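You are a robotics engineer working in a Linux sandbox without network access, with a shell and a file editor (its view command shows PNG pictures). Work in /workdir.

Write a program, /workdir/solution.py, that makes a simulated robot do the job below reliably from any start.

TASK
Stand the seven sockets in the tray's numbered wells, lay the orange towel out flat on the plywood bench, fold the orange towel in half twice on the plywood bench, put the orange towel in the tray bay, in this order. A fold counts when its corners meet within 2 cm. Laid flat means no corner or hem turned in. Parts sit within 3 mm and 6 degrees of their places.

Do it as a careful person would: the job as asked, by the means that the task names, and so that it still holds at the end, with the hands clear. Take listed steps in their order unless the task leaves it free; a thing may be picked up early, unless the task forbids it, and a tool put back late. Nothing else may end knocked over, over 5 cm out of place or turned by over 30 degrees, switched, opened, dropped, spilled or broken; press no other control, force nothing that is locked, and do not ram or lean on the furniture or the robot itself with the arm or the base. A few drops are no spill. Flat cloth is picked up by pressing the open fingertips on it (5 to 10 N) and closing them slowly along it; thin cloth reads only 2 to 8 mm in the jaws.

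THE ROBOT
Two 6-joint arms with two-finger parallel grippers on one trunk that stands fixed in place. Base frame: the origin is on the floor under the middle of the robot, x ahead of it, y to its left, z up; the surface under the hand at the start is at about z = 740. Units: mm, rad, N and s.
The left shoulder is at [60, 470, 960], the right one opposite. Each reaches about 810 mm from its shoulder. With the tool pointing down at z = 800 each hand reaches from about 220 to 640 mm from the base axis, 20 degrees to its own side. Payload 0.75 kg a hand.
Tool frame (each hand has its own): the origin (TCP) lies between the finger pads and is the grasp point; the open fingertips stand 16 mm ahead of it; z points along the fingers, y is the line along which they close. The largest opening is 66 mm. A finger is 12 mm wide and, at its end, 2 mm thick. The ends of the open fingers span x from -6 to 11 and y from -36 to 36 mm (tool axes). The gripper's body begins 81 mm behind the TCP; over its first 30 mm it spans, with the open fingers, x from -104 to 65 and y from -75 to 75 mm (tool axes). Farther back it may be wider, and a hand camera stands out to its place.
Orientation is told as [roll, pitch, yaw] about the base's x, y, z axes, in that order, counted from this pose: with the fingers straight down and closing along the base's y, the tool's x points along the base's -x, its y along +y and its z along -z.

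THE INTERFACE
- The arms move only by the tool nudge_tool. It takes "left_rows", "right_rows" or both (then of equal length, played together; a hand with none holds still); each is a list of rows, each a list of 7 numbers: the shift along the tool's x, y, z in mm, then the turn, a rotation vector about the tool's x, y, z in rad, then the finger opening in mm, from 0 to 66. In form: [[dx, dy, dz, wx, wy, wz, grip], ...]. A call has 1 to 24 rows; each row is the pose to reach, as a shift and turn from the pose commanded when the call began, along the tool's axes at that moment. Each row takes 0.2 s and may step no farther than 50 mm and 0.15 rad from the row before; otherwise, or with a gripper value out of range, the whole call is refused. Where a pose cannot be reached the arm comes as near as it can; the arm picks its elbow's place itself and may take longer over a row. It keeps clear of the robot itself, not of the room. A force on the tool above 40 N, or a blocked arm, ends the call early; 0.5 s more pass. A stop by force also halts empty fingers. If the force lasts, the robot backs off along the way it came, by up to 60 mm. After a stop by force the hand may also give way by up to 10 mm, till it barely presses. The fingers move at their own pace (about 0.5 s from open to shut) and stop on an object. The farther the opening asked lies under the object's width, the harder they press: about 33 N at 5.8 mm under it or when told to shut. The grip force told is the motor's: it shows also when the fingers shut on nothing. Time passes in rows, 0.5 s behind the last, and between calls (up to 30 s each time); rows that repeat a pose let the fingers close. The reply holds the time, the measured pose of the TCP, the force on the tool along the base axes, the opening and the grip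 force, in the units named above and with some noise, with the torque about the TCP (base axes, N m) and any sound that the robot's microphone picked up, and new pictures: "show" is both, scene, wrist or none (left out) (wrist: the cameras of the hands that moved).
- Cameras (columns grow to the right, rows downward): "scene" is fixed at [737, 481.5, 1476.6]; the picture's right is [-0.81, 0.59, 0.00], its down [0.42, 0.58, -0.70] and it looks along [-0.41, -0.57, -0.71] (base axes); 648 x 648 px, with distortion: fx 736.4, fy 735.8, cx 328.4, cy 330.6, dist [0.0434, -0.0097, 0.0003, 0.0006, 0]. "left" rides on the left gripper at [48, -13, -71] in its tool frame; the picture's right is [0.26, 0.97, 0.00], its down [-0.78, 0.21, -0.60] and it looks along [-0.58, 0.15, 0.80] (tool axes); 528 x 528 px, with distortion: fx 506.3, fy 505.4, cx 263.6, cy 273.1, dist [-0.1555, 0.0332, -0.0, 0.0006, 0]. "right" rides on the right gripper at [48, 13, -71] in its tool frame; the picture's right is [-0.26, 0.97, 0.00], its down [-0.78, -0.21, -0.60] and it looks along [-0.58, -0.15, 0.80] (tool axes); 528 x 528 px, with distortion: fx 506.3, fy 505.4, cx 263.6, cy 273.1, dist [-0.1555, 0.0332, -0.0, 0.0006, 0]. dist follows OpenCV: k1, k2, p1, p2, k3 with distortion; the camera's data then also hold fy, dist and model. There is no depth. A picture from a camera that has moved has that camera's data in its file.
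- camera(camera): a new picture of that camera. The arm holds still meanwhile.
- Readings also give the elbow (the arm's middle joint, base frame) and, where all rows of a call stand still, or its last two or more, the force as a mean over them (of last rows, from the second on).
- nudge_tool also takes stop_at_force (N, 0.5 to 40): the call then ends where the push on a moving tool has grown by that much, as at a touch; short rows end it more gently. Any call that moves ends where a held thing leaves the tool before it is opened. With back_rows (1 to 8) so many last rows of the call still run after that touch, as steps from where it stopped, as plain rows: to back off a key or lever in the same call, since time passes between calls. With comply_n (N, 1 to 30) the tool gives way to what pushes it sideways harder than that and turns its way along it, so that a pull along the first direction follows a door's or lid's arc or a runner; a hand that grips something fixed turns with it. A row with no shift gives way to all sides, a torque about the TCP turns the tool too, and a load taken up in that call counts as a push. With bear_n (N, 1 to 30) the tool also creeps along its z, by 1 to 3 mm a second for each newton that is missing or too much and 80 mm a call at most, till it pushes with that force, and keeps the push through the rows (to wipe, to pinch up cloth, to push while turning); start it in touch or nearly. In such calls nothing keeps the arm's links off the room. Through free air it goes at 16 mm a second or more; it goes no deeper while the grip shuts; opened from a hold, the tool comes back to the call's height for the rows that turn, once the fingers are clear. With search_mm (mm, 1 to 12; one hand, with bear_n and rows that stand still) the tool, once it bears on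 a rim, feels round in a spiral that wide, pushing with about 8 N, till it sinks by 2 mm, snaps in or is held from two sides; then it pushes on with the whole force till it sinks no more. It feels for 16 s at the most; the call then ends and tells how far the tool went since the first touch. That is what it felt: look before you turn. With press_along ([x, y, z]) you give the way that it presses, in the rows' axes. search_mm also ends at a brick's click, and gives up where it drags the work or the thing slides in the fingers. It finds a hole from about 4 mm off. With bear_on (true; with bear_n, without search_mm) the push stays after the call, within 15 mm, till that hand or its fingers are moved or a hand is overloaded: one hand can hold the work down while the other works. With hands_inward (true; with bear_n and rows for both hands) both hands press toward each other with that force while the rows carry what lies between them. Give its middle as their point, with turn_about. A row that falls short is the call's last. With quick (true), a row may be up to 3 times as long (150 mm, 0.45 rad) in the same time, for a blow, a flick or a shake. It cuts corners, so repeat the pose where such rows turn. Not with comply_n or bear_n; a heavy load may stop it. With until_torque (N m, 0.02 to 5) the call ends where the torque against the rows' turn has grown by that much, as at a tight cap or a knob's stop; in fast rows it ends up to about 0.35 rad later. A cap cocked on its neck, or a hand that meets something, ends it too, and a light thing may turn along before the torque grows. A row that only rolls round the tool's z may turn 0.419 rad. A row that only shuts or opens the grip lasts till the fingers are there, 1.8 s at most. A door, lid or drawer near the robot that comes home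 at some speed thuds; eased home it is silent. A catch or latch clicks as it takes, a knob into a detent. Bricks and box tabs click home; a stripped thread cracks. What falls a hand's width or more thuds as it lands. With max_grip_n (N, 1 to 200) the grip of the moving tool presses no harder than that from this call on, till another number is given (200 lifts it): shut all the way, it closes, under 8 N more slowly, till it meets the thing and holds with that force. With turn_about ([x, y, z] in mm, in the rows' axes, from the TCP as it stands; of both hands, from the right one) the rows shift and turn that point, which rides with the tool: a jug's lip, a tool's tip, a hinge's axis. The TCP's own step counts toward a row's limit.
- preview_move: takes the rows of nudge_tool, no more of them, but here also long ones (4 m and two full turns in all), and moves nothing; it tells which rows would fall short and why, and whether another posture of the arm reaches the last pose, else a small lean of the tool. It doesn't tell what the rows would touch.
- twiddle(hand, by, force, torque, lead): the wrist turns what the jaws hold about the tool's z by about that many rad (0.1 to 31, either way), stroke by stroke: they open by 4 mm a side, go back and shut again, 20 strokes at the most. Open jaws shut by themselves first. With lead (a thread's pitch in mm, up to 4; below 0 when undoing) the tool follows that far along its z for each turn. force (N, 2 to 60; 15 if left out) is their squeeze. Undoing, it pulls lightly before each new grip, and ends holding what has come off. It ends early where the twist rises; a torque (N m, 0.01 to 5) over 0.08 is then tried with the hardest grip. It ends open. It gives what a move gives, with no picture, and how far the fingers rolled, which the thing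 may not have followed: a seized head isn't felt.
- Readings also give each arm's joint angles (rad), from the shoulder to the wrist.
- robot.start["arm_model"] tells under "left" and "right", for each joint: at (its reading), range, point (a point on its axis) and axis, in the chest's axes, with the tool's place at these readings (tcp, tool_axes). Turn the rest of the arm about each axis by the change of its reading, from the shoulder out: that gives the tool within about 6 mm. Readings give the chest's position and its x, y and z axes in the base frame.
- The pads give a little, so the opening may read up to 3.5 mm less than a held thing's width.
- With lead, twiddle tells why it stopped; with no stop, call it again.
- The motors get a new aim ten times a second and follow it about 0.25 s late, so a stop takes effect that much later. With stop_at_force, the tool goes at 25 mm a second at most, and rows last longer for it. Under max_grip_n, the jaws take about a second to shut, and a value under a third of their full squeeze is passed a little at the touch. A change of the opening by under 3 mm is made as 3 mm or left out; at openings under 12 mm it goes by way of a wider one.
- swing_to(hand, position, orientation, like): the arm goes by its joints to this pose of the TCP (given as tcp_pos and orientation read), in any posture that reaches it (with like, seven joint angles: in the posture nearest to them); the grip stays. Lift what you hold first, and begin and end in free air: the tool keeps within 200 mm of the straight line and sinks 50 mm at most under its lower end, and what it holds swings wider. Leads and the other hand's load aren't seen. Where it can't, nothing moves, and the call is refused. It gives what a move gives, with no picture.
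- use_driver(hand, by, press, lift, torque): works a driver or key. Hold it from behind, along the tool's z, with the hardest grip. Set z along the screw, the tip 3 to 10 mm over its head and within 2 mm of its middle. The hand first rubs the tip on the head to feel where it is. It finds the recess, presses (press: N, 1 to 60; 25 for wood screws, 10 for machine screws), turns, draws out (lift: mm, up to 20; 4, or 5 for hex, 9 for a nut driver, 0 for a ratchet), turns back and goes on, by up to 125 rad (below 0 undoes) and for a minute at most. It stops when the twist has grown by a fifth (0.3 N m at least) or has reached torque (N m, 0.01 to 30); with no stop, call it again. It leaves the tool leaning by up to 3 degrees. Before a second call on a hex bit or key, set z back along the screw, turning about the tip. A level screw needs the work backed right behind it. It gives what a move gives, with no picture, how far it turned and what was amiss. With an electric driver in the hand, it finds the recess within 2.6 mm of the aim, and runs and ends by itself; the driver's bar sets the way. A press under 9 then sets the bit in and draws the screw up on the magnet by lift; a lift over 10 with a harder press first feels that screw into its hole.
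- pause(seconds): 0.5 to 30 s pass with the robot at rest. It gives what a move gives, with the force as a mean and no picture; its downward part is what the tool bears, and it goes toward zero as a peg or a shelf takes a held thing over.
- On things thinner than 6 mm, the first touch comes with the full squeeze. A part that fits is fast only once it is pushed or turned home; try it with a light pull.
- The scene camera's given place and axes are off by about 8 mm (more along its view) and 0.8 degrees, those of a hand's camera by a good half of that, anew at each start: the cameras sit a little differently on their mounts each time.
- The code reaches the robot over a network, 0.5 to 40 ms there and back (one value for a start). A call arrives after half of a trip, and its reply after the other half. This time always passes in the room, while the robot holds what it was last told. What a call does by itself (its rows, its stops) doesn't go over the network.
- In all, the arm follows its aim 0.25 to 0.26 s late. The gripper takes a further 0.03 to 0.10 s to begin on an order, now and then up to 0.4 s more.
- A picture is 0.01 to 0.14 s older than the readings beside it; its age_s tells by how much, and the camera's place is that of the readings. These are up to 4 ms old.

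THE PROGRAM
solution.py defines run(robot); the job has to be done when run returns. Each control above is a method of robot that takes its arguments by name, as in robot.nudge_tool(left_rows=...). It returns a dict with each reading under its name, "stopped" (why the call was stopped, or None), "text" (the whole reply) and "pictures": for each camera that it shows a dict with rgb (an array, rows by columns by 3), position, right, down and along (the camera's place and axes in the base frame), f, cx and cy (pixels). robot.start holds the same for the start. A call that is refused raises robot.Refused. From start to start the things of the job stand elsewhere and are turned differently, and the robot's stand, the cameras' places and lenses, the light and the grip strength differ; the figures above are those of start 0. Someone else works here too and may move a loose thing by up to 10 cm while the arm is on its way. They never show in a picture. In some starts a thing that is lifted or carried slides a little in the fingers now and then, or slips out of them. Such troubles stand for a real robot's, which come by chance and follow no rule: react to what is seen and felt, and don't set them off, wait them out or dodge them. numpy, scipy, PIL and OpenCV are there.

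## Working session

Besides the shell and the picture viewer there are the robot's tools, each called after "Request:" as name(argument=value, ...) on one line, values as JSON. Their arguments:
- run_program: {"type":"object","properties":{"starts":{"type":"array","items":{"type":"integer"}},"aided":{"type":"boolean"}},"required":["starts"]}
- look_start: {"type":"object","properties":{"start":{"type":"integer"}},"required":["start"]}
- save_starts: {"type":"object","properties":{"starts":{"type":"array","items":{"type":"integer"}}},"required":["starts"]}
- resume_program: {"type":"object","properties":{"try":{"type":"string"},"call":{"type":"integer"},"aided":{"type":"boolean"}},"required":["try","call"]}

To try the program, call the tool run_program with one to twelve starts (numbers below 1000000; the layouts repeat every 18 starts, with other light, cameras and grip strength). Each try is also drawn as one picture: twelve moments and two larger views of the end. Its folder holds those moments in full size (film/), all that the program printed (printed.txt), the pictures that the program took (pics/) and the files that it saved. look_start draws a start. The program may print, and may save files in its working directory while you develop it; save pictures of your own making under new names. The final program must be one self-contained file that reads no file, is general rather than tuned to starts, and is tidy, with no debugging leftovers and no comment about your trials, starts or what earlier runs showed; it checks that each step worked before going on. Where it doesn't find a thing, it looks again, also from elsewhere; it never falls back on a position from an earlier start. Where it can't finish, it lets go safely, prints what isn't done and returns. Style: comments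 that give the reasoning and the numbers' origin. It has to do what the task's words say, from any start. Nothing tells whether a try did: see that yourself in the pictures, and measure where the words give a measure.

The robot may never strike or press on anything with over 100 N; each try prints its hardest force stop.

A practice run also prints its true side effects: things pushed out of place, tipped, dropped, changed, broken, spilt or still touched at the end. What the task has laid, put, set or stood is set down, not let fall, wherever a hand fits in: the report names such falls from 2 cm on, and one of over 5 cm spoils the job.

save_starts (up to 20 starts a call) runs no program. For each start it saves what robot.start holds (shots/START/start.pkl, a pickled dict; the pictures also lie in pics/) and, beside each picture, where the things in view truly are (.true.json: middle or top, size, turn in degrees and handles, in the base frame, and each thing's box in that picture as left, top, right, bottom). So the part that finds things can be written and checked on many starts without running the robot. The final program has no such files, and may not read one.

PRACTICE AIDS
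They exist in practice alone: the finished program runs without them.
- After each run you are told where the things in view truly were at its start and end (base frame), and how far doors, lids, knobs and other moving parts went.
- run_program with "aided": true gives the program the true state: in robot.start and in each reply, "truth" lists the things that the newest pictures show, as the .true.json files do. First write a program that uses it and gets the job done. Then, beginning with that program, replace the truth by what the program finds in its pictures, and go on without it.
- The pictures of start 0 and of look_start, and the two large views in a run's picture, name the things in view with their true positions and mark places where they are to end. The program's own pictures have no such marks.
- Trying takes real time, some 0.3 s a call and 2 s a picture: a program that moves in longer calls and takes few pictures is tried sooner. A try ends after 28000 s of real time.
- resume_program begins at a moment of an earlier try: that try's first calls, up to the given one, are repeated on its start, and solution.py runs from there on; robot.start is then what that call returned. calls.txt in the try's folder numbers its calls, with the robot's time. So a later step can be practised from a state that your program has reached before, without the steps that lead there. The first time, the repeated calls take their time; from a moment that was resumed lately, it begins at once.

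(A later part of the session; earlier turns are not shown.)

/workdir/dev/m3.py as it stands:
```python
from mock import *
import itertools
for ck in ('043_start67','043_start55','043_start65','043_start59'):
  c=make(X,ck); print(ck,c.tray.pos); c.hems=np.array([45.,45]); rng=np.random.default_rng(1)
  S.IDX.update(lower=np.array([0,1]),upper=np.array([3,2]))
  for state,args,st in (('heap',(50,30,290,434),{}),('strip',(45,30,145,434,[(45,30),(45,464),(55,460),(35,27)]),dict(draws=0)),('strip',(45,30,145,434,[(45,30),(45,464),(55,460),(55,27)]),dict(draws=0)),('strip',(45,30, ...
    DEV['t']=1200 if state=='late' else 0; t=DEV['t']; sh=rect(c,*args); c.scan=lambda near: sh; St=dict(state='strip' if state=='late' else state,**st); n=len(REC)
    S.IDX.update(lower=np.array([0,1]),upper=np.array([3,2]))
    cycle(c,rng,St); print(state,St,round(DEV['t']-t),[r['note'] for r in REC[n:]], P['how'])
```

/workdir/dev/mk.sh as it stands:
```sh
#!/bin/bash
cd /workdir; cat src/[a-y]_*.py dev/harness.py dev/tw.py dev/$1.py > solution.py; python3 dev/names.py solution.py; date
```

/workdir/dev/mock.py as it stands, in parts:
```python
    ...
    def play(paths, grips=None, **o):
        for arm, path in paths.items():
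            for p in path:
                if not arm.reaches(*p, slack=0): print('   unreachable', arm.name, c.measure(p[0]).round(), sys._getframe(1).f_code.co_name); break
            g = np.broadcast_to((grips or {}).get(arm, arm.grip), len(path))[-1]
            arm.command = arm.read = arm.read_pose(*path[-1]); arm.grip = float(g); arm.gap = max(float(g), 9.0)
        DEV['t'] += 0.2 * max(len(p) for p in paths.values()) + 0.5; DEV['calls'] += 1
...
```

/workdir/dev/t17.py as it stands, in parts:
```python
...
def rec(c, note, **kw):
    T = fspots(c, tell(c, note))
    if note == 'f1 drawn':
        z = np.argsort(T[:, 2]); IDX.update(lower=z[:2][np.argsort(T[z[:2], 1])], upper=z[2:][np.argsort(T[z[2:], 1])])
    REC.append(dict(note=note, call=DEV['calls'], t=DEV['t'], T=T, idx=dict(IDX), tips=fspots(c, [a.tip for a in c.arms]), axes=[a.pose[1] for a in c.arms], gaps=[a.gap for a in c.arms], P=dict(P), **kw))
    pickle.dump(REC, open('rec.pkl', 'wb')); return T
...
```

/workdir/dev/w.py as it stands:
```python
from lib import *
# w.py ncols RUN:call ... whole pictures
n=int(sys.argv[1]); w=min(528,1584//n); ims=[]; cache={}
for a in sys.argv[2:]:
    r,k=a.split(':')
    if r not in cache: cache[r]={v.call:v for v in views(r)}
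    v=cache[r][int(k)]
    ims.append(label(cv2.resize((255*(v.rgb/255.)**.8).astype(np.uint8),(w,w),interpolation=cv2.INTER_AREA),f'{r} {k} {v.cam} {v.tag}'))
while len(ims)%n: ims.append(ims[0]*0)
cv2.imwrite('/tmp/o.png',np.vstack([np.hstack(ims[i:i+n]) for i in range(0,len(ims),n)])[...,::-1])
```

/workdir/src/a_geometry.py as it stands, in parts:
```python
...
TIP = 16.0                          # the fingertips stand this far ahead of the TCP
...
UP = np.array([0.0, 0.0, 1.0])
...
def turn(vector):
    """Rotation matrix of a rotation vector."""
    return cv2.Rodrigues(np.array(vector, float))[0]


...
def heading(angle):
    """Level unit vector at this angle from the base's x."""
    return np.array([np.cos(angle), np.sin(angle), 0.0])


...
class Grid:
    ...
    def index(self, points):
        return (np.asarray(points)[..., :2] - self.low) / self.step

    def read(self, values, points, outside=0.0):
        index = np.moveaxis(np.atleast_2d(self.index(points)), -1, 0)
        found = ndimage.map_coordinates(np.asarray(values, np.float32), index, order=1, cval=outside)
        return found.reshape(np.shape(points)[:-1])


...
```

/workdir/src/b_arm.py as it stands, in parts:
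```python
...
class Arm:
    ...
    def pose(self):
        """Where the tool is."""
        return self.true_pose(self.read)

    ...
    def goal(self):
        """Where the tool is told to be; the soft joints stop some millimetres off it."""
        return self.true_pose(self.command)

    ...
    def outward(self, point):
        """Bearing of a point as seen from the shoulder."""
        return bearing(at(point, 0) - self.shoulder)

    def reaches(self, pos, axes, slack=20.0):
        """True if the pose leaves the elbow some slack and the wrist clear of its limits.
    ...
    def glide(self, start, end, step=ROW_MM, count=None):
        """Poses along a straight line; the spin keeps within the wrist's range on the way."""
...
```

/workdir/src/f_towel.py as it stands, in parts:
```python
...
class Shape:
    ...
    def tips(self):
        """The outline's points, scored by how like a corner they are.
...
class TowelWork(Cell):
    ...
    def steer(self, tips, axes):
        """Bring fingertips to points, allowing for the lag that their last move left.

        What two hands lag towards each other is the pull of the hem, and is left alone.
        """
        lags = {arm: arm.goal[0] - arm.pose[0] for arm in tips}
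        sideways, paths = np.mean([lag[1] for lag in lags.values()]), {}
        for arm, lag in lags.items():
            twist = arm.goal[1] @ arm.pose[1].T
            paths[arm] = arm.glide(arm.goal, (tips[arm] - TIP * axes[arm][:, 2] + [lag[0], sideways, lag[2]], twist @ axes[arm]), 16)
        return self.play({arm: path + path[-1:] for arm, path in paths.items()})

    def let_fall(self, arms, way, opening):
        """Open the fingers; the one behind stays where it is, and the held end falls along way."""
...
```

```bash
cd /workdir; grep -n "def tool_axes" -A14 src/a_geometry.py; python3 - <<'EOF'
import re
p='/workdir/src/f_towel.py'; s=open(p).read()
old=s[s.index("        for arm, lag in lags.items():\n            twist"):s.index("        return self.play({arm: path + path[-1:] for arm, path in paths.items()})\n\n    def let_fall")]
new='''        for arm, lag in lags.items():
            tip, outwards = tips[arm] + [lag[0], sideways, lag[2]], np.cross(heading(arm.outward(tips[arm])), UP)
            leant = [turn(lean * outwards) @ arm.goal[1] @ arm.pose[1].T @ axes[arm] for lean in np.arange(0, 0.6, 0.02)]
            turned = next((a for a in leant if arm.reaches(tip - TIP * a[:, 2], a, 8)), leant[0])
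            paths[arm] = arm.glide(arm.goal, (tip - TIP * turned[:, 2], turned), 16)
'''
s=s.replace(old,new).replace('"""Bring fingertips to points, allowing for the lag that their last move left.\n\n        What two','"""Bring fingertips to points, allowing for the lag that their last move left.\n\n        The hands lean out from the given axes as far as reach demands. What two')
s=s.replace("The hands lean out from the given axes as far as reach demands. What two hands lag towards each other is the pull of the hem, and is left alone.","The hands lean out from the given axes as far as reach demands. What two hands lag towards\n        each other is the pull of the hem, and is left alone.")
open(p,'w').write(s)
EOF
dev/mk.sh t17; cd dev; python3 m3.py | grep -c unreach;  python3 m3.py | grep unreach
```

```text
55:def tool_axes(yaw, lean=0.0, towards=None):
56-    """Fingers down and turned by yaw, then leant so that they point towards a bearing.
57-
58-    Leaning towards the yaw itself (the default) keeps the closing line level.
59-    """
60-    towards = yaw if towards is None else towards
61-    return turn(lean * heading(towards - np.pi / 2)) @ turn(yaw * UP) @ FINGERS_DOWN
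62-
63-
64-def lean_and_yaw(axes):
65-    """The inverse of tool_axes: the lean as a rotation vector, and the yaw."""
66-    swing = np.cross(-UP, axes[:, 2])
67-    lean = unit(swing) * np.arctan2(norm(swing), -axes[2, 2])
68-    return lean, bearing((turn(-lean) @ axes @ FINGERS_DOWN)[:, 0])
69-
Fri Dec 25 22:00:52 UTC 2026
0
```

Request:
run_program(starts=[75,80,97,83,87,86], aided=true)

```text
start 75: the program ran to its end; ended at 1264 s after 653 calls; force stops 0; side effects: none; picture: runs/046_start75/film.png
truly, at the start (base frame, mm): eleven millimetre socket middle [291.0, 93.0, 758.0], turned -165.0 degrees; thirteen millimetre socket middle [324.0, 54.0, 759.0], turned 177.0 degrees; fifteen millimetre socket middle [271.0, 303.0, 760.0], turned -110.0 degrees; seventeen millimetre socket middle [333.0, 156.0, 760.0], turned -46.0 degrees; nineteen millimetre socket middle [320.0, 232.0, 761.0], turned 81.0 degrees; twenty-two millimetre socket middle [316.0, -2.0, 762.0], turned -114.0 degrees; twenty-four millimetre socket middle [359.0, -68.0, 762.0], turned -68.0 degrees; orange towel middle [504.0, -214.0, 760.0], its own corners [[540.0, -242.0, 743.0], [603.0, -150.0, 743.0], [352.0, -153.0, 743.0], [487.0, -349.0, 749.0]], 28% lying open; plywood bench top [600.0, -40.0, 740.0], turned 90.0 degrees; tray bay top [527.0, 123.0, 748.0], turned -90.0 degrees; call-out tray middle [502.0, 123.0, 760.0], turned -90.0 degrees; red tape gun middle [459.0, 369.0, 769.0], turned 2.0 degrees
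truly, at the end (base frame, mm): eleven millimetre socket middle [402.0, 245.0, 766.0], turned -118.0 degrees; thirteen millimetre socket middle [403.0, 213.0, 767.0], turned -166.0 degrees; fifteen millimetre socket middle [403.0, 179.0, 768.0], turned -125.0 degrees; seventeen millimetre socket middle [402.0, 143.0, 768.0], turned -40.0 degrees; nineteen millimetre socket middle [402.0, 102.0, 769.0], turned 73.0 degrees; twenty-two millimetre socket middle [402.0, 60.0, 770.0], turned -102.0 degrees; twenty-four millimetre socket middle [402.0, 12.0, 770.0], turned -61.0 degrees; orange towel middle [442.0, -249.0, 743.0], its own corners [[596.0, -466.0, 743.0], [300.0, -459.0, 745.0], [283.0, -43.0, 753.0], [540.0, -67.0, 743.0]], 98% lying open; plywood bench top [600.0, -40.0, 740.0], turned 90.0 degrees; tray bay top [527.0, 123.0, 748.0], turned -90.0 degrees; red tape gun middle [459.0, 369.0, 769.0], turned 2.0 degrees; brown carton right bottom flap middle [370.0, 540.0, 744.0], turned to -0.0 degrees (shut 90.0, open 0.0); brown carton back bottom flap middle [366.0, 575.0, 751.0], turned to 0.0 degrees (shut 90.0, open 0.0); brown carton right wall middle [455.0, 540.0, 744.0], turned to 2.0 degrees (shut 90.0, open 0.0); brown carton back wall middle [455.0, 575.0, 751.0], turned to 178.0 degrees (shut 90.0, open 0.0); blue t-shirt middle [476.0, -643.0, 768.0], its own corners (two of the hem, then the upper outer ends) [[391.0, -644.0, 741.0], [502.0, -606.0, 741.0], [375.0, -783.0, 748.0], [429.0, -521.0, 741.0]], the middle of its top edge [619.0, -707.0, 742.0], 21% lying open
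truly, parts that move: brown carton right bottom flap turns from 90 (shut) to 0 (open) degrees: -0 at the start, -0 to -0 on the way, -0 at the end; brown carton back bottom flap turns from 90 (shut) to 0 (open) degrees: 0 at the start, 0 to 0 on the way, 0 at the end; brown carton right wall turns from 90 (shut) to 0 (open) degrees: 2 at the start, 2 to 2 on the way, 2 at the end; brown carton back wall turns from 90 (shut) to 0 (open) degrees: 178 at the start, 178 to 178 on the way, 178 at the end; brown carton right top flap turns from 90 (shut) to 0 (open) degrees: -0 at the start, -0 to -0 on the way, -0 at the end; brown carton back top flap turns from 90 (shut) to 0 (open) degrees: 0 at the start, 0 to 0 on the way, 0 at the end

start 80: the program ran to its end; ended at 978 s after 587 calls; force stops 1, the hardest at 40 N; side effects: hand towel on the floor; picture: runs/046_start80/film.png
truly, at the start (base frame, mm): eleven millimetre socket middle [273.0, -187.0, 758.0], turned -107.0 degrees; thirteen millimetre socket middle [301.0, 139.0, 759.0], turned -90.0 degrees; fifteen millimetre socket middle [334.0, 213.0, 760.0], turned 82.0 degrees; seventeen millimetre socket middle [317.0, 271.0, 760.0], turned -90.0 degrees; nineteen millimetre socket middle [297.0, 69.0, 761.0], turned 46.0 degrees; twenty-two millimetre socket middle [444.0, -63.0, 762.0], turned -17.0 degrees; twenty-four millimetre socket middle [294.0, -115.0, 762.0], turned -125.0 degrees; orange towel middle [514.0, -196.0, 758.0], its own corners [[562.0, -204.0, 743.0], [588.0, -92.0, 743.0], [367.0, -216.0, 744.0], [551.0, -346.0, 743.0]], 32% lying open; plywood bench top [600.0, -40.0, 740.0], turned 90.0 degrees; tray bay top [527.0, 123.0, 748.0], turned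 -90.0 degrees; call-out tray middle [502.0, 123.0, 760.0], turned -90.0 degrees; red tape gun middle [458.0, 369.0, 769.0], turned 2.0 degrees
truly, at the end (base frame, mm): eleven millimetre socket middle [402.0, 243.0, 766.0], turned -52.0 degrees; thirteen millimetre socket middle [403.0, 212.0, 767.0], turned -61.0 degrees; fifteen millimetre socket middle [402.0, 178.0, 768.0], turned 94.0 degrees; seventeen millimetre socket middle [402.0, 141.0, 768.0], turned -117.0 degrees; nineteen millimetre socket middle [402.0, 101.0, 769.0], turned 74.0 degrees; twenty-two millimetre socket middle [402.0, 58.0, 770.0], turned -6.0 degrees; twenty-four millimetre socket middle [402.0, 12.0, 770.0], turned -78.0 degrees; plywood bench top [600.0, -40.0, 740.0], turned 90.0 degrees; tray bay top [527.0, 123.0, 748.0], turned -90.0 degrees; red tape gun middle [458.0, 369.0, 769.0], turned 2.0 degrees; brown carton right bottom flap middle [370.0, 540.0, 744.0], turned to -0.0 degrees (shut 90.0, open 0.0); brown carton back bottom flap middle [366.0, 575.0, 751.0], turned to 0.0 degrees (shut 90.0, open 0.0); brown carton right wall middle [455.0, 540.0, 744.0], turned to 2.0 degrees (shut 90.0, open 0.0); brown carton back wall middle [455.0, 575.0, 751.0], turned to 178.0 degrees (shut 90.0, open 0.0); brown carton right top flap middle [540.0, 540.0, 744.0], turned to -0.0 degrees (shut 90.0, open 0.0); blue t-shirt middle [477.0, -642.0, 768.0], its own corners (two of the hem, then the upper outer ends) [[391.0, -643.0, 741.0], [502.0, -606.0, 741.0], [376.0, -783.0, 748.0], [429.0, -522.0, 741.0]], the middle of its top edge [619.0, -706.0, 742.0], 21% lying open
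truly, parts that move: brown carton right bottom flap turns from 90 (shut) to 0 (open) degrees: -0 at the start, -0 to -0 on the way, -0 at the end; brown carton back bottom flap turns from 90 (shut) to 0 (open) degrees: 0 at the start, 0 to 0 on the way, 0 at the end; brown carton right wall turns from 90 (shut) to 0 (open) degrees: 2 at the start, 2 to 2 on the way, 2 at the end; brown carton back wall turns from 90 (shut) to 0 (open) degrees: 178 at the start, 178 to 178 on the way, 178 at the end; brown carton right top flap turns from 90 (shut) to 0 (open) degrees: -0 at the start, -0 to -0 on the way, -0 at the end; brown carton back top flap turns from 90 (shut) to 0 (open) degrees: 0 at the start, 0 to 0 on the way, 0 at the end

start 97: the program ran to its end; ended at 1281 s after 614 calls; force stops 0; side effects: none; picture: runs/046_start97/film.png
truly, at the start (base frame, mm): eleven millimetre socket middle [296.0, -11.0, 758.0], turned 20.0 degrees; thirteen millimetre socket middle [345.0, -321.0, 759.0], turned 14.0 degrees; fifteen millimetre socket middle [342.0, 53.0, 760.0], turned 80.0 degrees; seventeen millimetre socket middle [289.0, 154.0, 760.0], turned -101.0 degrees; nineteen millimetre socket middle [296.0, 104.0, 761.0], turned 170.0 degrees; twenty-two millimetre socket middle [310.0, -58.0, 762.0], turned -64.0 degrees; twenty-four millimetre socket middle [311.0, -169.0, 762.0], turned 144.0 degrees; orange towel middle [505.0, -298.0, 760.0], its own corners [[544.0, -317.0, 743.0], [581.0, -206.0, 743.0], [344.0, -308.0, 743.0], [519.0, -434.0, 743.0]], 27% lying open; plywood bench top [600.0, -140.0, 740.0], turned 90.0 degrees; tray bay top [527.0, 23.0, 748.0], turned -90.0 degrees; call-out tray middle [502.0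, 23.0, 760.0], turned -90.0 degrees; red tape gun middle [459.0, 269.0, 769.0], turned 2.0 degrees
truly, at the end (base frame, mm): eleven millimetre socket middle [404.0, 146.0, 766.0], turned 37.0 degrees; thirteen millimetre socket middle [404.0, 115.0, 767.0], turned 43.0 degrees; fifteen millimetre socket middle [405.0, 81.0, 768.0], turned 73.0 degrees; seventeen millimetre socket middle [404.0, 43.0, 768.0], turned -80.0 degrees; nineteen millimetre socket middle [404.0, 3.0, 769.0], turned -179.0 degrees; twenty-two millimetre socket middle [403.0, -39.0, 770.0], turned -48.0 degrees; twenty-four millimetre socket middle [403.0, -87.0, 770.0], turned 131.0 degrees; orange towel middle [442.0, -280.0, 755.0], its own corners [[598.0, -392.0, 743.0], [445.0, -334.0, 743.0], [257.0, -131.0, 744.0], [438.0, -318.0, 742.0]], 34% lying open; plywood bench top [600.0, -140.0, 740.0], turned 90.0 degrees; tray bay top [529.0, 24.0, 748.0], turned -90.0 degrees; brown carton back bottom flap middle [366.0, 475.0, 751.0], turned to 0.0 degrees (shut 90.0, open 0.0); brown carton right wall middle [455.0, 440.0, 744.0], turned to 2.0 degrees (shut 90.0, open 0.0); brown carton back wall middle [455.0, 475.0, 751.0], turned to 178.0 degrees (shut 90.0, open 0.0); red tape gun middle [459.0, 269.0, 769.0], turned 2.0 degrees; brown carton right top flap middle [540.0, 440.0, 744.0], turned to -0.0 degrees (shut 90.0, open 0.0); brown carton back top flap middle [544.0, 475.0, 751.0], turned to 0.0 degrees (shut 90.0, open 0.0)
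truly, parts that move: brown carton back bottom flap turns from 90 (shut) to 0 (open) degrees: 0 at the start, 0 to 0 on the way, 0 at the end; brown carton right wall turns from 90 (shut) to 0 (open) degrees: 2 at the start, 2 to 2 on the way, 2 at the end; brown carton back wall turns from 90 (shut) to 0 (open) degrees: 178 at the start, 178 to 178 on the way, 178 at the end; brown carton back top flap turns from 90 (shut) to 0 (open) degrees: 0 at the start, 0 to 0 on the way, 0 at the end; brown carton right bottom flap turns from 90 (shut) to 0 (open) degrees: -0 at the start, -0 to -0 on the way, -0 at the end; brown carton right top flap turns from 90 (shut) to 0 (open) degrees: -0 at the start, -0 to -0 on the way, -0 at the end

start 83: the program ran to its end; ended at 1296 s after 678 calls; force stops 0; side effects: none; picture: runs/046_start83/film.png
truly, at the start (base frame, mm): eleven millimetre socket middle [373.0, 64.0, 758.0], turned -134.0 degrees; thirteen millimetre socket middle [321.0, -17.0, 759.0], turned 43.0 degrees; fifteen millimetre socket middle [348.0, 115.0, 760.0], turned 88.0 degrees; seventeen millimetre socket middle [387.0, 107.0, 760.0], turned 180.0 degrees; nineteen millimetre socket middle [349.0, 161.0, 761.0], turned 49.0 degrees; twenty-two millimetre socket middle [382.0, 5.0, 762.0], turned 97.0 degrees; twenty-four millimetre socket middle [386.0, -213.0, 762.0], turned 0.0 degrees; orange towel middle [527.0, -201.0, 762.0], its own corners [[558.0, -231.0, 743.0], [619.0, -133.0, 743.0], [378.0, -191.0, 744.0], [561.0, -327.0, 743.0]], 25% lying open; plywood bench top [650.0, -40.0, 740.0], turned 90.0 degrees; tray bay top [577.0, 123.0, 748.0], turned -90.0 degrees; call-out tray middle [552.0, 123.0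, 760.0], turned -90.0 degrees; red tape gun middle [508.0, 369.0, 769.0], turned 2.0 degrees; brown carton right bottom flap middle [420.0, 540.0, 744.0], turned to -0.0 degrees (shut 90.0, open 0.0)
truly, at the end (base frame, mm): eleven millimetre socket middle [452.0, 245.0, 766.0], turned -119.0 degrees; thirteen millimetre socket middle [452.0, 214.0, 767.0], turned 70.0 degrees; fifteen millimetre socket middle [452.0, 180.0, 768.0], turned 102.0 degrees; seventeen millimetre socket middle [454.0, 143.0, 768.0], turned 166.0 degrees; nineteen millimetre socket middle [452.0, 103.0, 769.0], turned 54.0 degrees; twenty-two millimetre socket middle [452.0, 60.0, 770.0], turned 109.0 degrees; twenty-four millimetre socket middle [452.0, 11.0, 770.0], turned 179.0 degrees; orange towel middle [549.0, -234.0, 745.0], its own corners [[650.0, -478.0, 744.0], [365.0, -402.0, 743.0], [487.0, -49.0, 775.0], [552.0, -79.0, 743.0]], 82% lying open; plywood bench top [650.0, -40.0, 740.0], turned 90.0 degrees; tray bay top [577.0, 123.0, 748.0], turned -90.0 degrees; red tape gun middle [508.0, 369.0, 769.0], turned 2.0 degrees; brown carton right bottom flap middle [420.0, 540.0, 744.0], turned to -0.0 degrees (shut 90.0, open 0.0); brown carton back bottom flap middle [416.0, 575.0, 751.0], turned to 0.0 degrees (shut 90.0, open 0.0); brown carton back wall middle [505.0, 575.0, 751.0], turned to 178.0 degrees (shut 90.0, open 0.0); brown carton right top flap middle [590.0, 540.0, 744.0], turned to -0.0 degrees (shut 90.0, open 0.0); blue t-shirt middle [527.0, -642.0, 768.0], its own corners (two of the hem, then the upper outer ends) [[441.0, -643.0, 741.0], [552.0, -606.0, 741.0], [426.0, -783.0, 748.0], [479.0, -522.0, 741.0]], the middle of its top edge [669.0, -706.0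, 742.0], 21% lying open
truly, parts that move: brown carton right bottom flap turns from 90 (shut) to 0 (open) degrees: -0 at the start, -0 to -0 on the way, -0 at the end; brown carton back bottom flap turns from 90 (shut) to 0 (open) degrees: 0 at the start, 0 to 0 on the way, 0 at the end; brown carton right wall turns from 90 (shut) to 0 (open) degrees: 2 at the start, 2 to 2 on the way, 2 at the end; brown carton back wall turns from 90 (shut) to 0 (open) degrees: 178 at the start, 178 to 178 on the way, 178 at the end; brown carton right top flap turns from 90 (shut) to 0 (open) degrees: -0 at the start, -0 to -0 on the way, -0 at the end; brown carton back top flap turns from 90 (shut) to 0 (open) degrees: 0 at the start, 0 to 0 on the way, 0 at the end

start 87: the program ran to its end; ended at 1120 s after 697 calls; force stops 0; side effects: hand towel on the floor; picture: runs/046_start87/film.png
truly, at the start (base frame, mm): eleven millimetre socket middle [425.0, -139.0, 758.0], turned -91.0 degrees; thirteen millimetre socket middle [360.0, -139.0, 759.0], turned -127.0 degrees; fifteen millimetre socket middle [337.0, 168.0, 760.0], turned 164.0 degrees; seventeen millimetre socket middle [328.0, 52.0, 760.0], turned -178.0 degrees; nineteen millimetre socket middle [323.0, 103.0, 761.0], turned -32.0 degrees; twenty-two millimetre socket middle [325.0, -57.0, 762.0], turned 65.0 degrees; twenty-four millimetre socket middle [305.0, -210.0, 762.0], turned -107.0 degrees; orange towel middle [524.0, -251.0, 762.0], its own corners [[567.0, -266.0, 743.0], [576.0, -149.0, 743.0], [389.0, -297.0, 743.0], [608.0, -356.0, 743.0]], 23% lying open; plywood bench top [600.0, -90.0, 740.0], turned 90.0 degrees; tray bay top [527.0, 73.0, 748.0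], turned -90.0 degrees; call-out tray middle [502.0, 73.0, 760.0], turned -90.0 degrees; red tape gun middle [458.0, 319.0, 769.0], turned 2.0 degrees
truly, at the end (base frame, mm): eleven millimetre socket middle [401.0, 203.0, 766.0], turned -54.0 degrees; thirteen millimetre socket middle [400.0, 172.0, 767.0], turned -89.0 degrees; fifteen millimetre socket middle [399.0, 138.0, 768.0], turned 161.0 degrees; seventeen millimetre socket middle [398.0, 101.0, 768.0], turned -162.0 degrees; nineteen millimetre socket middle [397.0, 61.0, 769.0], turned -16.0 degrees; twenty-two millimetre socket middle [395.0, 17.0, 770.0], turned 64.0 degrees; twenty-four millimetre socket middle [394.0, -30.0, 770.0], turned -89.0 degrees; plywood bench top [600.0, -90.0, 740.0], turned 90.0 degrees; tray bay top [522.0, 78.0, 748.0], turned -92.0 degrees; brown carton right bottom flap middle [370.0, 490.0, 744.0], turned to -0.0 degrees (shut 90.0, open 0.0); brown carton back bottom flap middle [366.0, 525.0, 751.0], turned to 0.0 degrees (shut 90.0, open 0.0); red tape gun middle [458.0, 319.0, 769.0], turned 2.0 degrees; brown carton right wall middle [455.0, 490.0, 744.0], turned to 2.0 degrees (shut 90.0, open 0.0); brown carton back wall middle [455.0, 525.0, 751.0], turned to 178.0 degrees (shut 90.0, open 0.0); brown carton right top flap middle [540.0, 490.0, 744.0], turned to -0.0 degrees (shut 90.0, open 0.0); brown carton back top flap middle [544.0, 525.0, 751.0], turned to 0.0 degrees (shut 90.0, open 0.0)
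truly, parts that move: brown carton right bottom flap turns from 90 (shut) to 0 (open) degrees: -0 at the start, -0 to -0 on the way, -0 at the end; brown carton back bottom flap turns from 90 (shut) to 0 (open) degrees: 0 at the start, 0 to 0 on the way, 0 at the end; brown carton right wall turns from 90 (shut) to 0 (open) degrees: 2 at the start, 2 to 2 on the way, 2 at the end; brown carton back wall turns from 90 (shut) to 0 (open) degrees: 178 at the start, 178 to 178 on the way, 178 at the end; brown carton back top flap turns from 90 (shut) to 0 (open) degrees: 0 at the start, 0 to 0 on the way, 0 at the end; brown carton right top flap turns from 90 (shut) to 0 (open) degrees: -0 at the start, -0 to -0 on the way, -0 at the end

start 86: the program ran to its end; ended at 1296 s after 649 calls; force stops 0; side effects: none; picture: runs/046_start86/film.png
truly, at the start (base frame, mm): eleven millimetre socket middle [377.0, 102.0, 758.0], turned 56.0 degrees; thirteen millimetre socket middle [387.0, 185.0, 759.0], turned -31.0 degrees; fifteen millimetre socket middle [321.0, 271.0, 760.0], turned 59.0 degrees; seventeen millimetre socket middle [376.0, 300.0, 760.0], turned -86.0 degrees; nineteen millimetre socket middle [375.0, 234.0, 761.0], turned 54.0 degrees; twenty-two millimetre socket middle [373.0, 20.0, 762.0], turned 173.0 degrees; twenty-four millimetre socket middle [362.0, -93.0, 762.0], turned 26.0 degrees; orange towel middle [566.0, -155.0, 761.0], its own corners [[597.0, -184.0, 743.0], [659.0, -86.0, 743.0], [406.0, -155.0, 744.0], [588.0, -283.0, 743.0]], 27% lying open; plywood bench top [650.0, 10.0, 740.0], turned 90.0 degrees; tray bay top [577.0, 173.0, 748.0], turned -90.0 degrees; call-out tray middle [552.0, 173.0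, 760.0], turned -90.0 degrees; red tape gun middle [509.0, 419.0, 769.0], turned 2.0 degrees
truly, at the end (base frame, mm): eleven millimetre socket middle [452.0, 295.0, 766.0], turned 83.0 degrees; thirteen millimetre socket middle [453.0, 264.0, 767.0], turned -47.0 degrees; fifteen millimetre socket middle [453.0, 228.0, 768.0], turned 63.0 degrees; seventeen millimetre socket middle [453.0, 191.0, 768.0], turned -98.0 degrees; nineteen millimetre socket middle [452.0, 153.0, 769.0], turned 52.0 degrees; twenty-two millimetre socket middle [452.0, 109.0, 770.0], turned 174.0 degrees; twenty-four millimetre socket middle [452.0, 63.0, 770.0], turned 42.0 degrees; orange towel middle [415.0, -241.0, 750.0], its own corners [[343.0, 18.0, 750.0], [587.0, -133.0, 754.0], [332.0, -480.0, 750.0], [446.0, -383.0, 746.0]], 50% lying open; plywood bench top [650.0, 10.0, 740.0], turned 90.0 degrees; tray bay top [577.0, 173.0, 748.0], turned -90.0 degrees; red tape gun middle [509.0, 419.0, 769.0], turned 2.0 degrees; blue t-shirt middle [526.0, -593.0, 768.0], its own corners (two of the hem, then the upper outer ends) [[441.0, -594.0, 741.0], [552.0, -556.0, 741.0], [425.0, -733.0, 748.0], [479.0, -472.0, 741.0]], the middle of its top edge [669.0, -657.0, 742.0], 21% lying open; brown carton back wall middle [505.0, 625.0, 751.0], turned to 178.0 degrees (shut 90.0, open 0.0); call-out tray middle [552.0, 173.0, 760.0], turned -90.0 degrees
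truly, parts that move: brown carton right bottom flap turns from 90 (shut) to 0 (open) degrees: -0 at the start, -0 to -0 on the way, -0 at the end; brown carton back bottom flap turns from 90 (shut) to 0 (open) degrees: 0 at the start, 0 to 0 on the way, 0 at the end; brown carton right wall turns from 90 (shut) to 0 (open) degrees: 2 at the start, 2 to 2 on the way, 2 at the end; brown carton back wall turns from 90 (shut) to 0 (open) degrees: 178 at the start, 178 to 178 on the way, 178 at the end; brown carton back top flap turns from 90 (shut) to 0 (open) degrees: 0 at the start, 0 to 0 on the way, 0 at the end
```

```bash
cd /workdir/runs; for d in 046_*; do echo "== $d"; grep "STATE\|STUCK\|Error\|CHECKPOINT\|SOCKETS" $d/log.txt | sed "s/STATE {'state': //; s/'draws': /d/; s/[}']//g" | awk '{printf "%s | ", $0}' | cut -c1-1900; echo; done
```

```text
== 046_start75
[223 280s] CHECKPOINT sockets 223 | [225 280s] SOCKETS 11:1.7/0 13:0.4/0 15:0.7/0 17:1.8/0 19:1.1/0 22:2.0/0 24:1.1/0 [502.0, 123.0, 760.0] -90.00 | [229 287s] heap 0.28 | [246 331s] heap 0.40 | [269 386s] heap 0.60 | [293 450s] heap 0.99 | [333 514s] strip, d0 0.59 | [364 576s] strip, d1 0.45 | [379 622s] heap, d1 0.25 | [395 660s] heap, d1 0.45 | [418 721s] heap, d1 0.58 | [442 793s] heap, d1 0.96 | [469 849s] heap, d1 1.02 | [510 924s] strip, d0 0.57 | [541 999s] strip, d1 0.30 | [553 1021s] heap, d1 0.31 | [576 1084s] heap, d1 0.56 | [591 1123s] heap, d1 0.44 | [613 1180s] heap, d1 0.60 | [628 1210s] heap, d1 0.60 | [653 1264s] SOCKETS 11:1.7/0 13:0.4/0 15:0.7/0 17:1.8/0 19:1.1/0 22:2.0/0 24:1.1/0 [502.0, 123.0, 760.0] -90.00 | 

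== 046_start80
[261 347s] CHECKPOINT sockets 261 | [263 347s] SOCKETS 11:1.3/0 13:0.6/0 15:1.2/0 17:1.1/0 19:1.1/0 22:1.2/0 24:1.1/0 [502.0, 123.0, 760.0] -90.00 | [267 354s] heap 0.33 | [281 390s] heap 0.49 | [307 452s] heap 0.90 | [340 524s] heap 1.02 | [384 597s] strip, d0 0.59 | [417 658s] strip, d1 0.53 | [450 735s] strip, d2 0.52 | [485 800s] strip, d3 0.50 | [539 893s] STUCK Traceback (most recent call last): | [554 920s] STUCK Traceback (most recent call last): | [569 948s] STUCK Traceback (most recent call last): | [584 975s] STUCK Traceback (most recent call last): | [587 978s] SOCKETS 11:1.3/0 13:0.6/0 15:1.2/0 17:1.1/0 19:1.1/0 22:1.2/0 24:1.1/0 [502.0, 123.0, 760.0] -90.00 | 

== 046_start83
[213 282s] CHECKPOINT sockets 213 | [215 282s] SOCKETS 11:1.7/0 13:1.8/0 15:1.9/0 17:1.8/0 19:1.8/0 22:2.0/0 24:1.3/0 [552.0, 123.0, 760.0] -90.00 | [219 289s] heap 0.26 | [236 328s] heap 0.36 | [261 396s] heap 0.87 | [277 421s] heap 0.87 | [304 485s] heap 1.01 | [344 547s] strip, d0 0.60 | [376 601s] strip, d1 0.35 | [390 637s] heap, d1 0.19 | [407 681s] heap, d1 0.29 | [429 747s] heap, d1 0.48 | [444 784s] heap, d1 0.56 | [471 853s] heap, d1 0.88 | [498 909s] heap, d1 0.97 | [529 978s] heap, d1 1.01 | [569 1042s] strip, d0 0.63 | [600 1098s] strip, d1 0.47 | [613 1135s] heap, d1 0.25 | [627 1174s] heap, d1 0.33 | [650 1238s] heap, d1 0.78 | [678 1296s] SOCKETS 11:1.7/0 13:1.8/0 15:1.9/0 17:1.8/0 19:1.8/0 22:2.0/0 24:1.3/0 [552.0, 123.0, 760.0] -90.00 | 

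== 046_start86
[205 266s] CHECKPOINT sockets 205 | [207 266s] SOCKETS 11:1.7/0 13:1.4/0 15:0.7/0 17:0.5/0 19:1.8/0 22:1.3/0 24:1.7/0 [552.0, 173.0, 760.0] -90.00 | [211 273s] heap 0.27 | [228 314s] heap 0.55 | [253 386s] heap 0.58 | [280 455s] heap 0.99 | [323 527s] strip, d0 0.59 | [354 586s] strip, d1 0.47 | [369 623s] heap, d1 0.26 | [388 682s] heap, d1 0.49 | [414 747s] heap, d1 0.59 | [428 783s] heap, d1 0.60 | [454 847s] heap, d1 0.90 | [481 914s] heap, d1 1.00 | [522 979s] strip, d0 0.58 | [553 1034s] strip, d1 0.34 | [567 1076s] heap, d1 0.21 | [586 1128s] heap, d1 0.45 | [608 1187s] heap, d1 0.34 | [625 1230s] heap, d1 0.45 | [649 1295s] SOCKETS 11:1.7/0 13:1.4/0 15:0.7/0 17:0.5/0 19:1.8/0 22:1.3/0 24:1.7/0 [552.0, 173.0, 760.0] -90.00 | 

== 046_start87
[405 470s] CHECKPOINT sockets 405 | [407 470s] SOCKETS 11:1.4/0 13:1.2/0 15:1.1/0 17:0.7/0 19:0.3/0 22:1.3/0 24:1.4/0 [497.0, 79.0, 760.0] -92.00 | [411 477s] heap 0.22 | [428 521s] heap 0.37 | [452 586s] heap 0.42 | [477 648s] heap 0.91 | [504 704s] heap 1.02 | [544 766s] strip, d0 0.47 | [557 791s] heap, d0 0.48 | [578 856s] heap, d0 0.59 | [593 900s] heap, d0 0.46 | [615 962s] heap, d0 0.58 | [630 996s] heap, d0 0.60 | [652 1041s] STUCK Traceback (most recent call last): | [666 1066s] STUCK Traceback (most recent call last): | [680 1091s] STUCK Traceback (most recent call last): | [694 1116s] STUCK Traceback (most recent call last): | [697 1120s] SOCKETS 11:1.4/0 13:1.2/0 15:1.1/0 17:0.7/0 19:0.3/0 22:1.3/0 24:1.4/0 [497.0, 79.0, 760.0] -92.00 | 

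== 046_start97
[232 307s] CHECKPOINT sockets 232 | [234 307s] SOCKETS 11:1.7/0 13:1.8/0 15:1.6/0 17:1.1/0 19:1.1/0 22:2.6/0 24:2.2/0 [503.0, 24.0, 760.0] -90.00 | [238 313s] heap 0.09 | [252 350s] heap 0.09 | [274 408s] heap 0.05 | [287 433s] heap 0.09 | [301 471s] heap 0.06 | [314 503s] heap 0.05 | [329 544s] heap 0.06 | [344 584s] heap 0.17 | [359 626s] heap 0.06 | [378 676s] heap 0.14 | [391 701s] heap 0.08 | [412 752s] heap 0.17 | [431 791s] heap 0.05 | [445 819s] heap 0.04 | [458 856s] heap 0.10 | [470 895s] heap 0.07 | [482 925s] heap 0.12 | [503 993s] heap 0.09 | [521 1039s] heap 0.10 | [534 1065s] heap 0.08 | [551 1106s] heap 0.10 | [566 1151s] heap 0.08 | [581 1188s] heap 0.10 | [598 1232s] heap 0.09 | [614 1281s] SOCKETS 11:0.6/0 13:0.5/0 15:1.2/0 17:0.5/0 19:0.5/0 22:1.3/0 24:1.3/0 [503.0, 25.0, 760.0] -90.00 | 
```

```bash
cd /workdir/dev; cat > r4.py <<'EOF'
import pickle, glob, sys, numpy as np
np.set_printoptions(precision=0, suppress=True, linewidth=220)
I=lambda a: str(np.round(a).astype(int).tolist()).replace(' ','')
for f in sorted(glob.glob(f'/workdir/runs/{sys.argv[1]}*/rec.pkl')):
    print('==',f.split('/')[-2])
    for r in pickle.load(open(f,'rb')):
        n=r['note']; T=r['T']; ix=r['idx']; s=f"#{r['call']} {n:10s}"
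        if n in('f1 start',): print(s,I(r['outline'][:,:2]),'short',r['P']['short'],'follow',r['P']['follow']); continue
        if not ix: continue
        s+=f" lo {I(T[ix['lower']])} up {I(T[ix['upper']])}"
        if n.split()[1] in('drawn','over','pinched','missed'): s+=f" tips {I(r['tips'])} g {np.round(r['gaps'],1).tolist()}"
        if 'hems' in r: s+=f" hems {I(r['hems'])}"
        if 'seen' in r: s+=f" seen {r['seen'] and I(np.array(r['seen']))} far {I(r['outline'][2:,0])}"
        if 'miss' in r: s=s[:15]+f" miss {I(r['miss'])} {r['P']['how']} follow {r['P']['follow']}"
        print(s)
EOF
python3 r4.py 046
```

```text
== 046_start75
#294 f1 start   [[63,39],[58,456],[348,469],[356,34]] short 10 follow 1
#316 f1 drawn   lo [[-19,33,-17],[-15,464,5]] up [[147,25,67],[151,460,89]] tips [[148,48,63],[149,445,71]] g [2.8, 2.6]
#325 f1 over    lo [[-12,41,-39],[-15,464,5]] up [[81,14,27],[86,451,38]] tips [[81,37,20],[82,436,20]] g [2.8, 2.5] hems [45,45]
#328 f1 laid    lo [[-13,41,-39],[-15,464,5]] up [[64,19,9],[63,455,12]]
#338 al seen    lo [[-13,41,-39],[-15,464,5]] up [[64,19,9],[63,455,12]] seen [[[-7,37],[-17,462]],[[65,20],[59,455]]] far [166,148]
#339 al start   miss [[-70,10],[-74,-6]] {'left': ('hem', 4.0, 10.0), 'right': ('tent', 24.0, 5.0)} follow 0
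#352 al pinched lo [[-15,39,-33],[-14,465,5]] up [[74,28,8],[63,453,14]] tips [[77,50,5],[78,429,4]] g [3.1, 1.1]
#356 al over    lo [[3,65,-109],[-19,470,1]] up [[-5,35,25],[60,453,11]] tips [[-3,57,20],[6,429,21]] g [3.1, 0.0]
#359 al laid    lo [[-2,64,-109],[-19,470,1]] up [[-21,36,11],[60,453,11]]
#470 f1 start   [[38,7],[34,443],[329,440],[330,7]] short 10 follow 1
#493 f1 drawn   lo [[-13,24,-22],[-24,460,-25]] up [[141,24,73],[147,467,77]] tips [[144,50,64],[148,447,71]] g [2.5, 1.8]
#502 f1 over    lo [[-10,27,-33],[-21,461,-27]] up [[81,12,30],[78,458,25]] tips [[82,39,20],[80,437,20]] g [2.4, 1.8] hems [45,45]
#505 f1 laid    lo [[-10,27,-33],[-21,461,-27]] up [[63,25,11],[67,459,15]]
#515 al seen    lo [[-10,27,-33],[-21,461,-27]] up [[63,25,11],[67,459,15]] seen [[[-10,27],[-21,457]],[[65,25],[65,460]]] far [155,150]
#516 al start   miss [[-74,-5],[-84,-16]] {'left': ('tent', 30.0, 8.0), 'right': ('hem', 4.0, 10.0)} follow 1
#530 al pinched lo [[-7,33,-37],[-9,469,2]] up [[61,29,10],[75,451,24]] tips [[88,53,6],[77,434,3]] g [1.7, 8.8]
== 046_start80
#341 f1 start   [[44,11],[31,446],[326,447],[336,13]] short 10 follow 0
#365 f1 drawn   lo [[51,7,3],[15,441,5]] up [[146,30,89],[152,469,83]] tips [[145,58,84],[147,445,70]] g [2.7, 2.3]
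#374 f1 over    lo [[47,9,4],[15,441,5]] up [[81,20,22],[87,457,37]] tips [[83,47,17],[81,434,22]] g [2.7, 2.3] hems [45,45]
#377 f1 laid    lo [[47,9,4],[15,441,5]] up [[72,26,11],[69,457,6]]
#389 al seen    lo [[47,9,4],[15,441,5]] up [[72,26,11],[69,457,6]] seen [[[46,7],[10,440]],[[71,25],[64,457]]] far [184,201]
#390 al start   miss [[-23,-25],[-52,-30]] {'left': ('hem', 4.0, 10.0), 'right': ('hem', 3.0, 5.0)} follow 0
#403 al pinched lo [[53,14,3],[16,441,4]] up [[78,37,20],[73,453,16]] tips [[84,57,4],[77,433,6]] g [3.6, 3.0]
#407 al over    lo [[33,-9,3],[-4,425,4]] up [[61,3,34],[27,430,35]] tips [[59,25,18],[26,406,21]] g [3.0, 2.9]
#410 al laid    lo [[33,-8,3],[-4,425,5]] up [[43,2,13],[11,429,9]]
#422 al seen    lo [[33,-8,3],[-4,425,5]] up [[43,2,13],[11,429,9]] seen [[[31,-9],[-6,424]],[[43,1],[7,429]]] far [141,177]
#423 al start   miss [[-10,-17],[-10,-18]] {'left': ('hem', 3.0, 5.0), 'right': ('tent', 24.0, 5.0)} follow 0
#436 al pinched lo [[32,-1,3],[-3,425,6]] up [[49,12,22],[12,431,8]] tips [[53,30,6],[28,406,6]] g [2.7, 1.7]
#440 al over    lo [[29,-9,3],[-5,422,5]] up [[45,-7,38],[10,425,9]] tips [[42,12,20],[18,388,21]] g [2.5, 0.0]
#443 al laid    lo [[30,-9,3],[-5,422,5]] up [[34,-7,20],[10,425,9]]
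#455 al seen    lo [[30,-9,3],[-5,422,5]] up [[34,-7,20],[10,425,9]] seen [[[29,-9],[-7,422]],[[34,-8],[6,424]]] far [142,173]
#456 al start   miss [[-3,-8],[-12,-15]] {'left': ('tent', 30.0, 8.0), 'right': ('hem', 0.0, 5.0)} follow 1
#469 al pinched lo [[36,-1,3],[0,418,7]] up [[43,-1,9],[17,419,14]] tips [[57,22,6],[23,398,7]] g [4.4, 4.0]
#473 al over    lo [[26,-16,3],[-10,411,5]] up [[43,-15,15],[11,407,32]] tips [[53,11,19],[13,385,21]] g [4.4, 2.7]
#476 al laid    lo [[23,-15,3],[-10,411,5]] up [[24,-11,11],[-1,413,11]]
#490 al seen    lo [[23,-15,3],[-10,411,5]] up [[24,-11,11],[-1,413,11]] seen [[[29,-16],[-14,412]],[[23,-14],[-4,412]]] far [133,155]
#491 f1 again   lo [[23,-15,3],[-10,411,5]] up [[24,-11,11],[-1,413,11]]
#504 al pinched lo [[25,-9,3],[-9,411,7]] up [[38,0,17],[-1,413,10]] tips [[45,14,5],[16,388,6]] g [4.0, 1.1]
#513 f1 drawn   lo [[-49,206,-117],[1,259,-125]] up [[140,29,67],[72,62,3]] tips [[148,49,67],[145,451,69]] g [3.8, 0.0]
#522 f1 over    lo [[-62,89,-198],[0,76,-225]] up [[62,19,23],[40,58,3]] tips [[71,37,17],[72,444,22]] g [3.6, 0.0] hems [45,45]
#525 f1 laid    lo [[2,224,-737],[38,-38,-737]] up [[-186,131,-690],[4,-6,-690]]
== 046_start83
#305 f1 start   [[47,9],[48,448],[344,430],[341,9]] short 10 follow 0
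#327 f1 drawn   lo [[-11,35,-23],[-16,470,-1]] up [[150,25,69],[154,469,82]] tips [[151,49,69],[147,447,66]] g [2.9, 2.3]
#336 f1 over    lo [[-14,50,-48],[-16,470,-1]] up [[75,15,16],[88,461,38]] tips [[77,38,17],[82,438,21]] g [2.9, 2.3] hems [45,45]
#339 f1 laid    lo [[-11,51,-49],[-16,470,-1]] up [[66,24,13],[67,461,13]]
#349 al seen    lo [[-11,51,-49],[-16,470,-1]] up [[66,24,13],[67,461,13]] seen [[[45,46],[-20,467]],[[-16,48],[59,459]]] far [168,139]
#350 al start   miss [[-75,20],[-81,-4]] {'left': ('hem', 4.0, 10.0), 'right': ('hem', 0.0, 5.0)} follow 1
#364 al pinched lo [[-4,45,-39],[-3,477,3]] up [[79,52,3],[79,456,13]] tips [[83,63,5],[80,436,3]] g [2.6, 3.2]
#368 al over    lo [[-11,82,-122],[-7,479,-67]] up [[-1,54,20],[5,458,27]] tips [[7,76,17],[0,436,22]] g [2.3, 2.9]
#371 al laid    lo [[-13,82,-123],[-8,479,-67]] up [[-13,50,7],[-7,459,17]]
#530 f1 start   [[34,23],[59,457],[354,426],[326,5]] short 10 follow 0
#552 f1 drawn   lo [[-20,50,-6],[16,479,5]] up [[143,24,71],[150,461,70]] tips [[145,50,64],[146,445,68]] g [2.3, 2.6]
#561 f1 over    lo [[-21,51,-11],[20,480,5]] up [[82,13,25],[87,451,23]] tips [[82,39,18],[83,434,21]] g [2.3, 2.6] hems [45,45]
#564 f1 laid    lo [[-21,51,-11],[20,480,5]] up [[72,19,12],[66,452,12]]
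#574 al seen    lo [[-21,51,-11],[20,480,5]] up [[72,19,12],[66,452,12]] seen [[[45,51],[14,478]],[[-21,52],[61,451]]] far [181,166]
#575 al start   miss [[-91,25],[-44,15]] {'left': ('hem', 3.0, 5.0), 'right': ('tent', 30.0, 8.0)} follow 0
#588 al pinched lo [[-20,51,-9],[23,479,5]] up [[74,24,14],[72,447,8]] tips [[83,47,6],[88,427,2]] g [2.6, 6.7]
#592 al over    lo [[1,93,-100],[10,500,5]] up [[-18,46,28],[30,467,16]] tips [[-10,69,19],[45,445,20]] g [2.6, 3.8]
#595 al laid    lo [[-1,93,-100],[10,500,5]] up [[-26,49,1],[40,472,8]]
== 046_start86
#281 f1 start   [[52,38],[63,458],[353,458],[344,24]] short 10 follow 1
#303 f1 drawn   lo [[-17,35,-18],[-12,468,2]] up [[146,29,75],[146,463,85]] tips [[143,52,67],[145,445,66]] g [2.5, 2.5]
#312 f1 over    lo [[-10,46,-45],[-12,468,2]] up [[74,17,17],[84,452,40]] tips [[80,40,9],[82,434,21]] g [2.5, 2.5] hems [45,45]
#315 f1 laid    lo [[-8,42,-43],[-12,468,2]] up [[72,12,13],[57,448,10]]
#329 al seen    lo [[-8,42,-43],[-12,468,2]] up [[72,12,13],[57,448,10]] seen [[[-6,39],[-9,467]],[[73,11],[59,448]]] far [167,154]
#330 al start   miss [[-77,21],[-66,6]] {'left': ('hem', 0.0, 5.0), 'right': ('tent', 24.0, 5.0)} follow 0
#342 al pinched lo [[-8,41,-43],[-11,469,2]] up [[85,19,16],[56,447,11]] tips [[85,40,4],[78,423,3]] g [2.5, 1.5]
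#346 al over    lo [[6,71,-100],[-23,469,-12]] up [[7,36,32],[42,448,10]] tips [[7,57,20],[12,433,22]] g [2.5, 0.0]
#349 al laid    lo [[6,70,-100],[-23,469,-12]] up [[-8,39,18],[42,448,10]]
#482 f1 start   [[65,13],[47,449],[335,458],[352,32]] short 10 follow 1
#505 f1 drawn   lo [[-24,28,-31],[-14,463,-30]] up [[141,22,73],[148,469,77]] tips [[145,52,65],[147,446,70]] g [2.5, 3.5]
#514 f1 over    lo [[-21,31,-42],[-14,464,-29]] up [[79,11,25],[83,459,27]] tips [[80,41,17],[83,436,21]] g [2.5, 3.5] hems [45,45]
#517 f1 laid    lo [[-21,31,-42],[-14,464,-29]] up [[63,21,15],[67,456,13]]
#527 al seen    lo [[-21,31,-42],[-14,464,-29]] up [[63,21,15],[67,456,13]] seen [[[-16,29],[-10,460]],[[64,20],[68,455]]] far [160,150]
#528 al start   miss [[-78,2],[-77,-8]] {'left': ('tent', 30.0, 8.0), 'right': ('hem', 3.0, 5.0)} follow 1
#541 al pinched lo [[-22,29,-29],[-11,464,-24]] up [[64,33,10],[81,451,21]] tips [[86,49,6],[84,430,3]] g [9.5, 2.5]
#545 al over    lo [[-10,38,-119],[1,462,-76]] up [[-17,34,12],[7,451,36]] tips [[6,46,19],[9,426,22]] g [7.5, 2.5]
#548 al laid    lo [[-10,37,-118],[1,462,-75]] up [[-20,24,1],[-5,451,19]]
== 046_start87
#505 f1 start   [[48,21],[47,456],[343,447],[340,19]] short 10 follow 1
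#527 f1 drawn   lo [[-7,24,-54],[-9,459,-50]] up [[137,18,74],[130,461,69]] tips [[146,49,64],[147,442,71]] g [2.5, 2.5]
#536 f1 over    lo [[2,33,-86],[-8,459,-51]] up [[74,5,22],[68,447,21]] tips [[82,38,13],[80,430,21]] g [2.3, 2.3] hems [45,45]
#539 f1 laid    lo [[2,29,-85],[-8,459,-50]] up [[67,2,8],[49,439,14]]
```

```bash
cd /workdir; grep -n "def orange" -A28 src/a_geometry.py; cd dev; grep "SCAN" ../runs/046_start97/log.txt | head -3 | cut -c1-100; python3 w.py 4 046_start97:237 046_start97:238 046_start97:251 046_start97:273
```

```text
162:    def orange(self, tray):
163-        """0 on plywood and about 1 on the towel, by the ratio of red to green.
164-
165-        Where red is overexposed that ratio fails, but the towel still has less blue than wood.
166-        """
167-        r, g, b = cv2.split(cv2.GaussianBlur(self.rgb.astype(np.float32), (0, 0), 0.8) + 6)
168-        red, yellow = np.log(r / g * (285 - g) / (285 - r)), np.log(g / b)     # 285 undoes the roll-off in bright places
169-        beside = self.placed(self.pos, self.axes)
170-        beside.hide(np.linspace(tray.corners()[:, None], tray.corners(), 12), 3)
171-        plywood = beside.free & (red > 0.25) & (red < 0.7)
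172-        wood_red, wood_yellow = (np.median(red[plywood]), np.median(yellow[plywood])) if plywood.sum() > 2000 else (0.5, 0.33)
173-        orange = np.minimum((red - wood_red) / 1.1, (r - g - 28) / 50 + np.maximum(235 - r, 0) / 40)
174-        orange = np.maximum(orange, np.clip((r - 240) / 20, 0, 1) * (yellow - wood_yellow - 0.08) / 0.2)
175-        return np.where(beside.free, orange, (orange - 0.38) / 0.62).astype(np.float32)    # the tray's wood reads 0.2 to 0.5
176-
177-    def edges(self, blur):
178-        """Each pixel's edge as a complex number: strength (0 to 1) and its normal's angle doubled."""
179-        if blur not in self.edge_maps:
180-            r, g, b = cv2.split(cv2.GaussianBlur(np.log(self.rgb + np.float32(20)), (0, 0), blur))
181-            slopes = [cv2.Sobel(c, -1, 1, 0) + 1j * cv2.Sobel(c, -1, 0, 1) for c in ((r + g + b) / 3, r - b)]
182-            doubled = (slopes[0] ** 2 + 2 * slopes[1] ** 2) * (blur / 8) ** 2
183-            strength = np.sqrt(np.abs(doubled)) + 1e-6
184-            self.edge_maps[blur] = doubled / (strength * (strength + 0.03))
185-        return self.edge_maps[blur]
186-
187-    def agreement(self, points, ahead, blur):
188-        """How well rows of model edges (from points to ahead) lie on the picture's: -1 to 1."""
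189-        pixels, edges = self.project(points), self.edges(blur)
190-        normal = (self.project(ahead) - pixels) @ [1j, -1]
[238 313s] SCAN area 0.09 open 0.27 top 803.00 [[542.0, -320.0, 743.0], [580.0, -210.0, 743.0], [342
[252 350s] SCAN area 0.09 open 0.46 top 782.00 [[555.0, -462.0, 751.0], [451.0, -306.0, 743.0], [308
[274 408s] SCAN area 0.05 open 0.40 top 787.00 [[300.0, -146.0, 772.0], [462.0, -377.0, 764.0], [690Traceback (most recent call last):
  File "/workdir/dev/w.py", line 7, in <module>
    v=cache[r][int(k)]
      ~~~~~~~~^^^^^^^^
KeyError: 237
```

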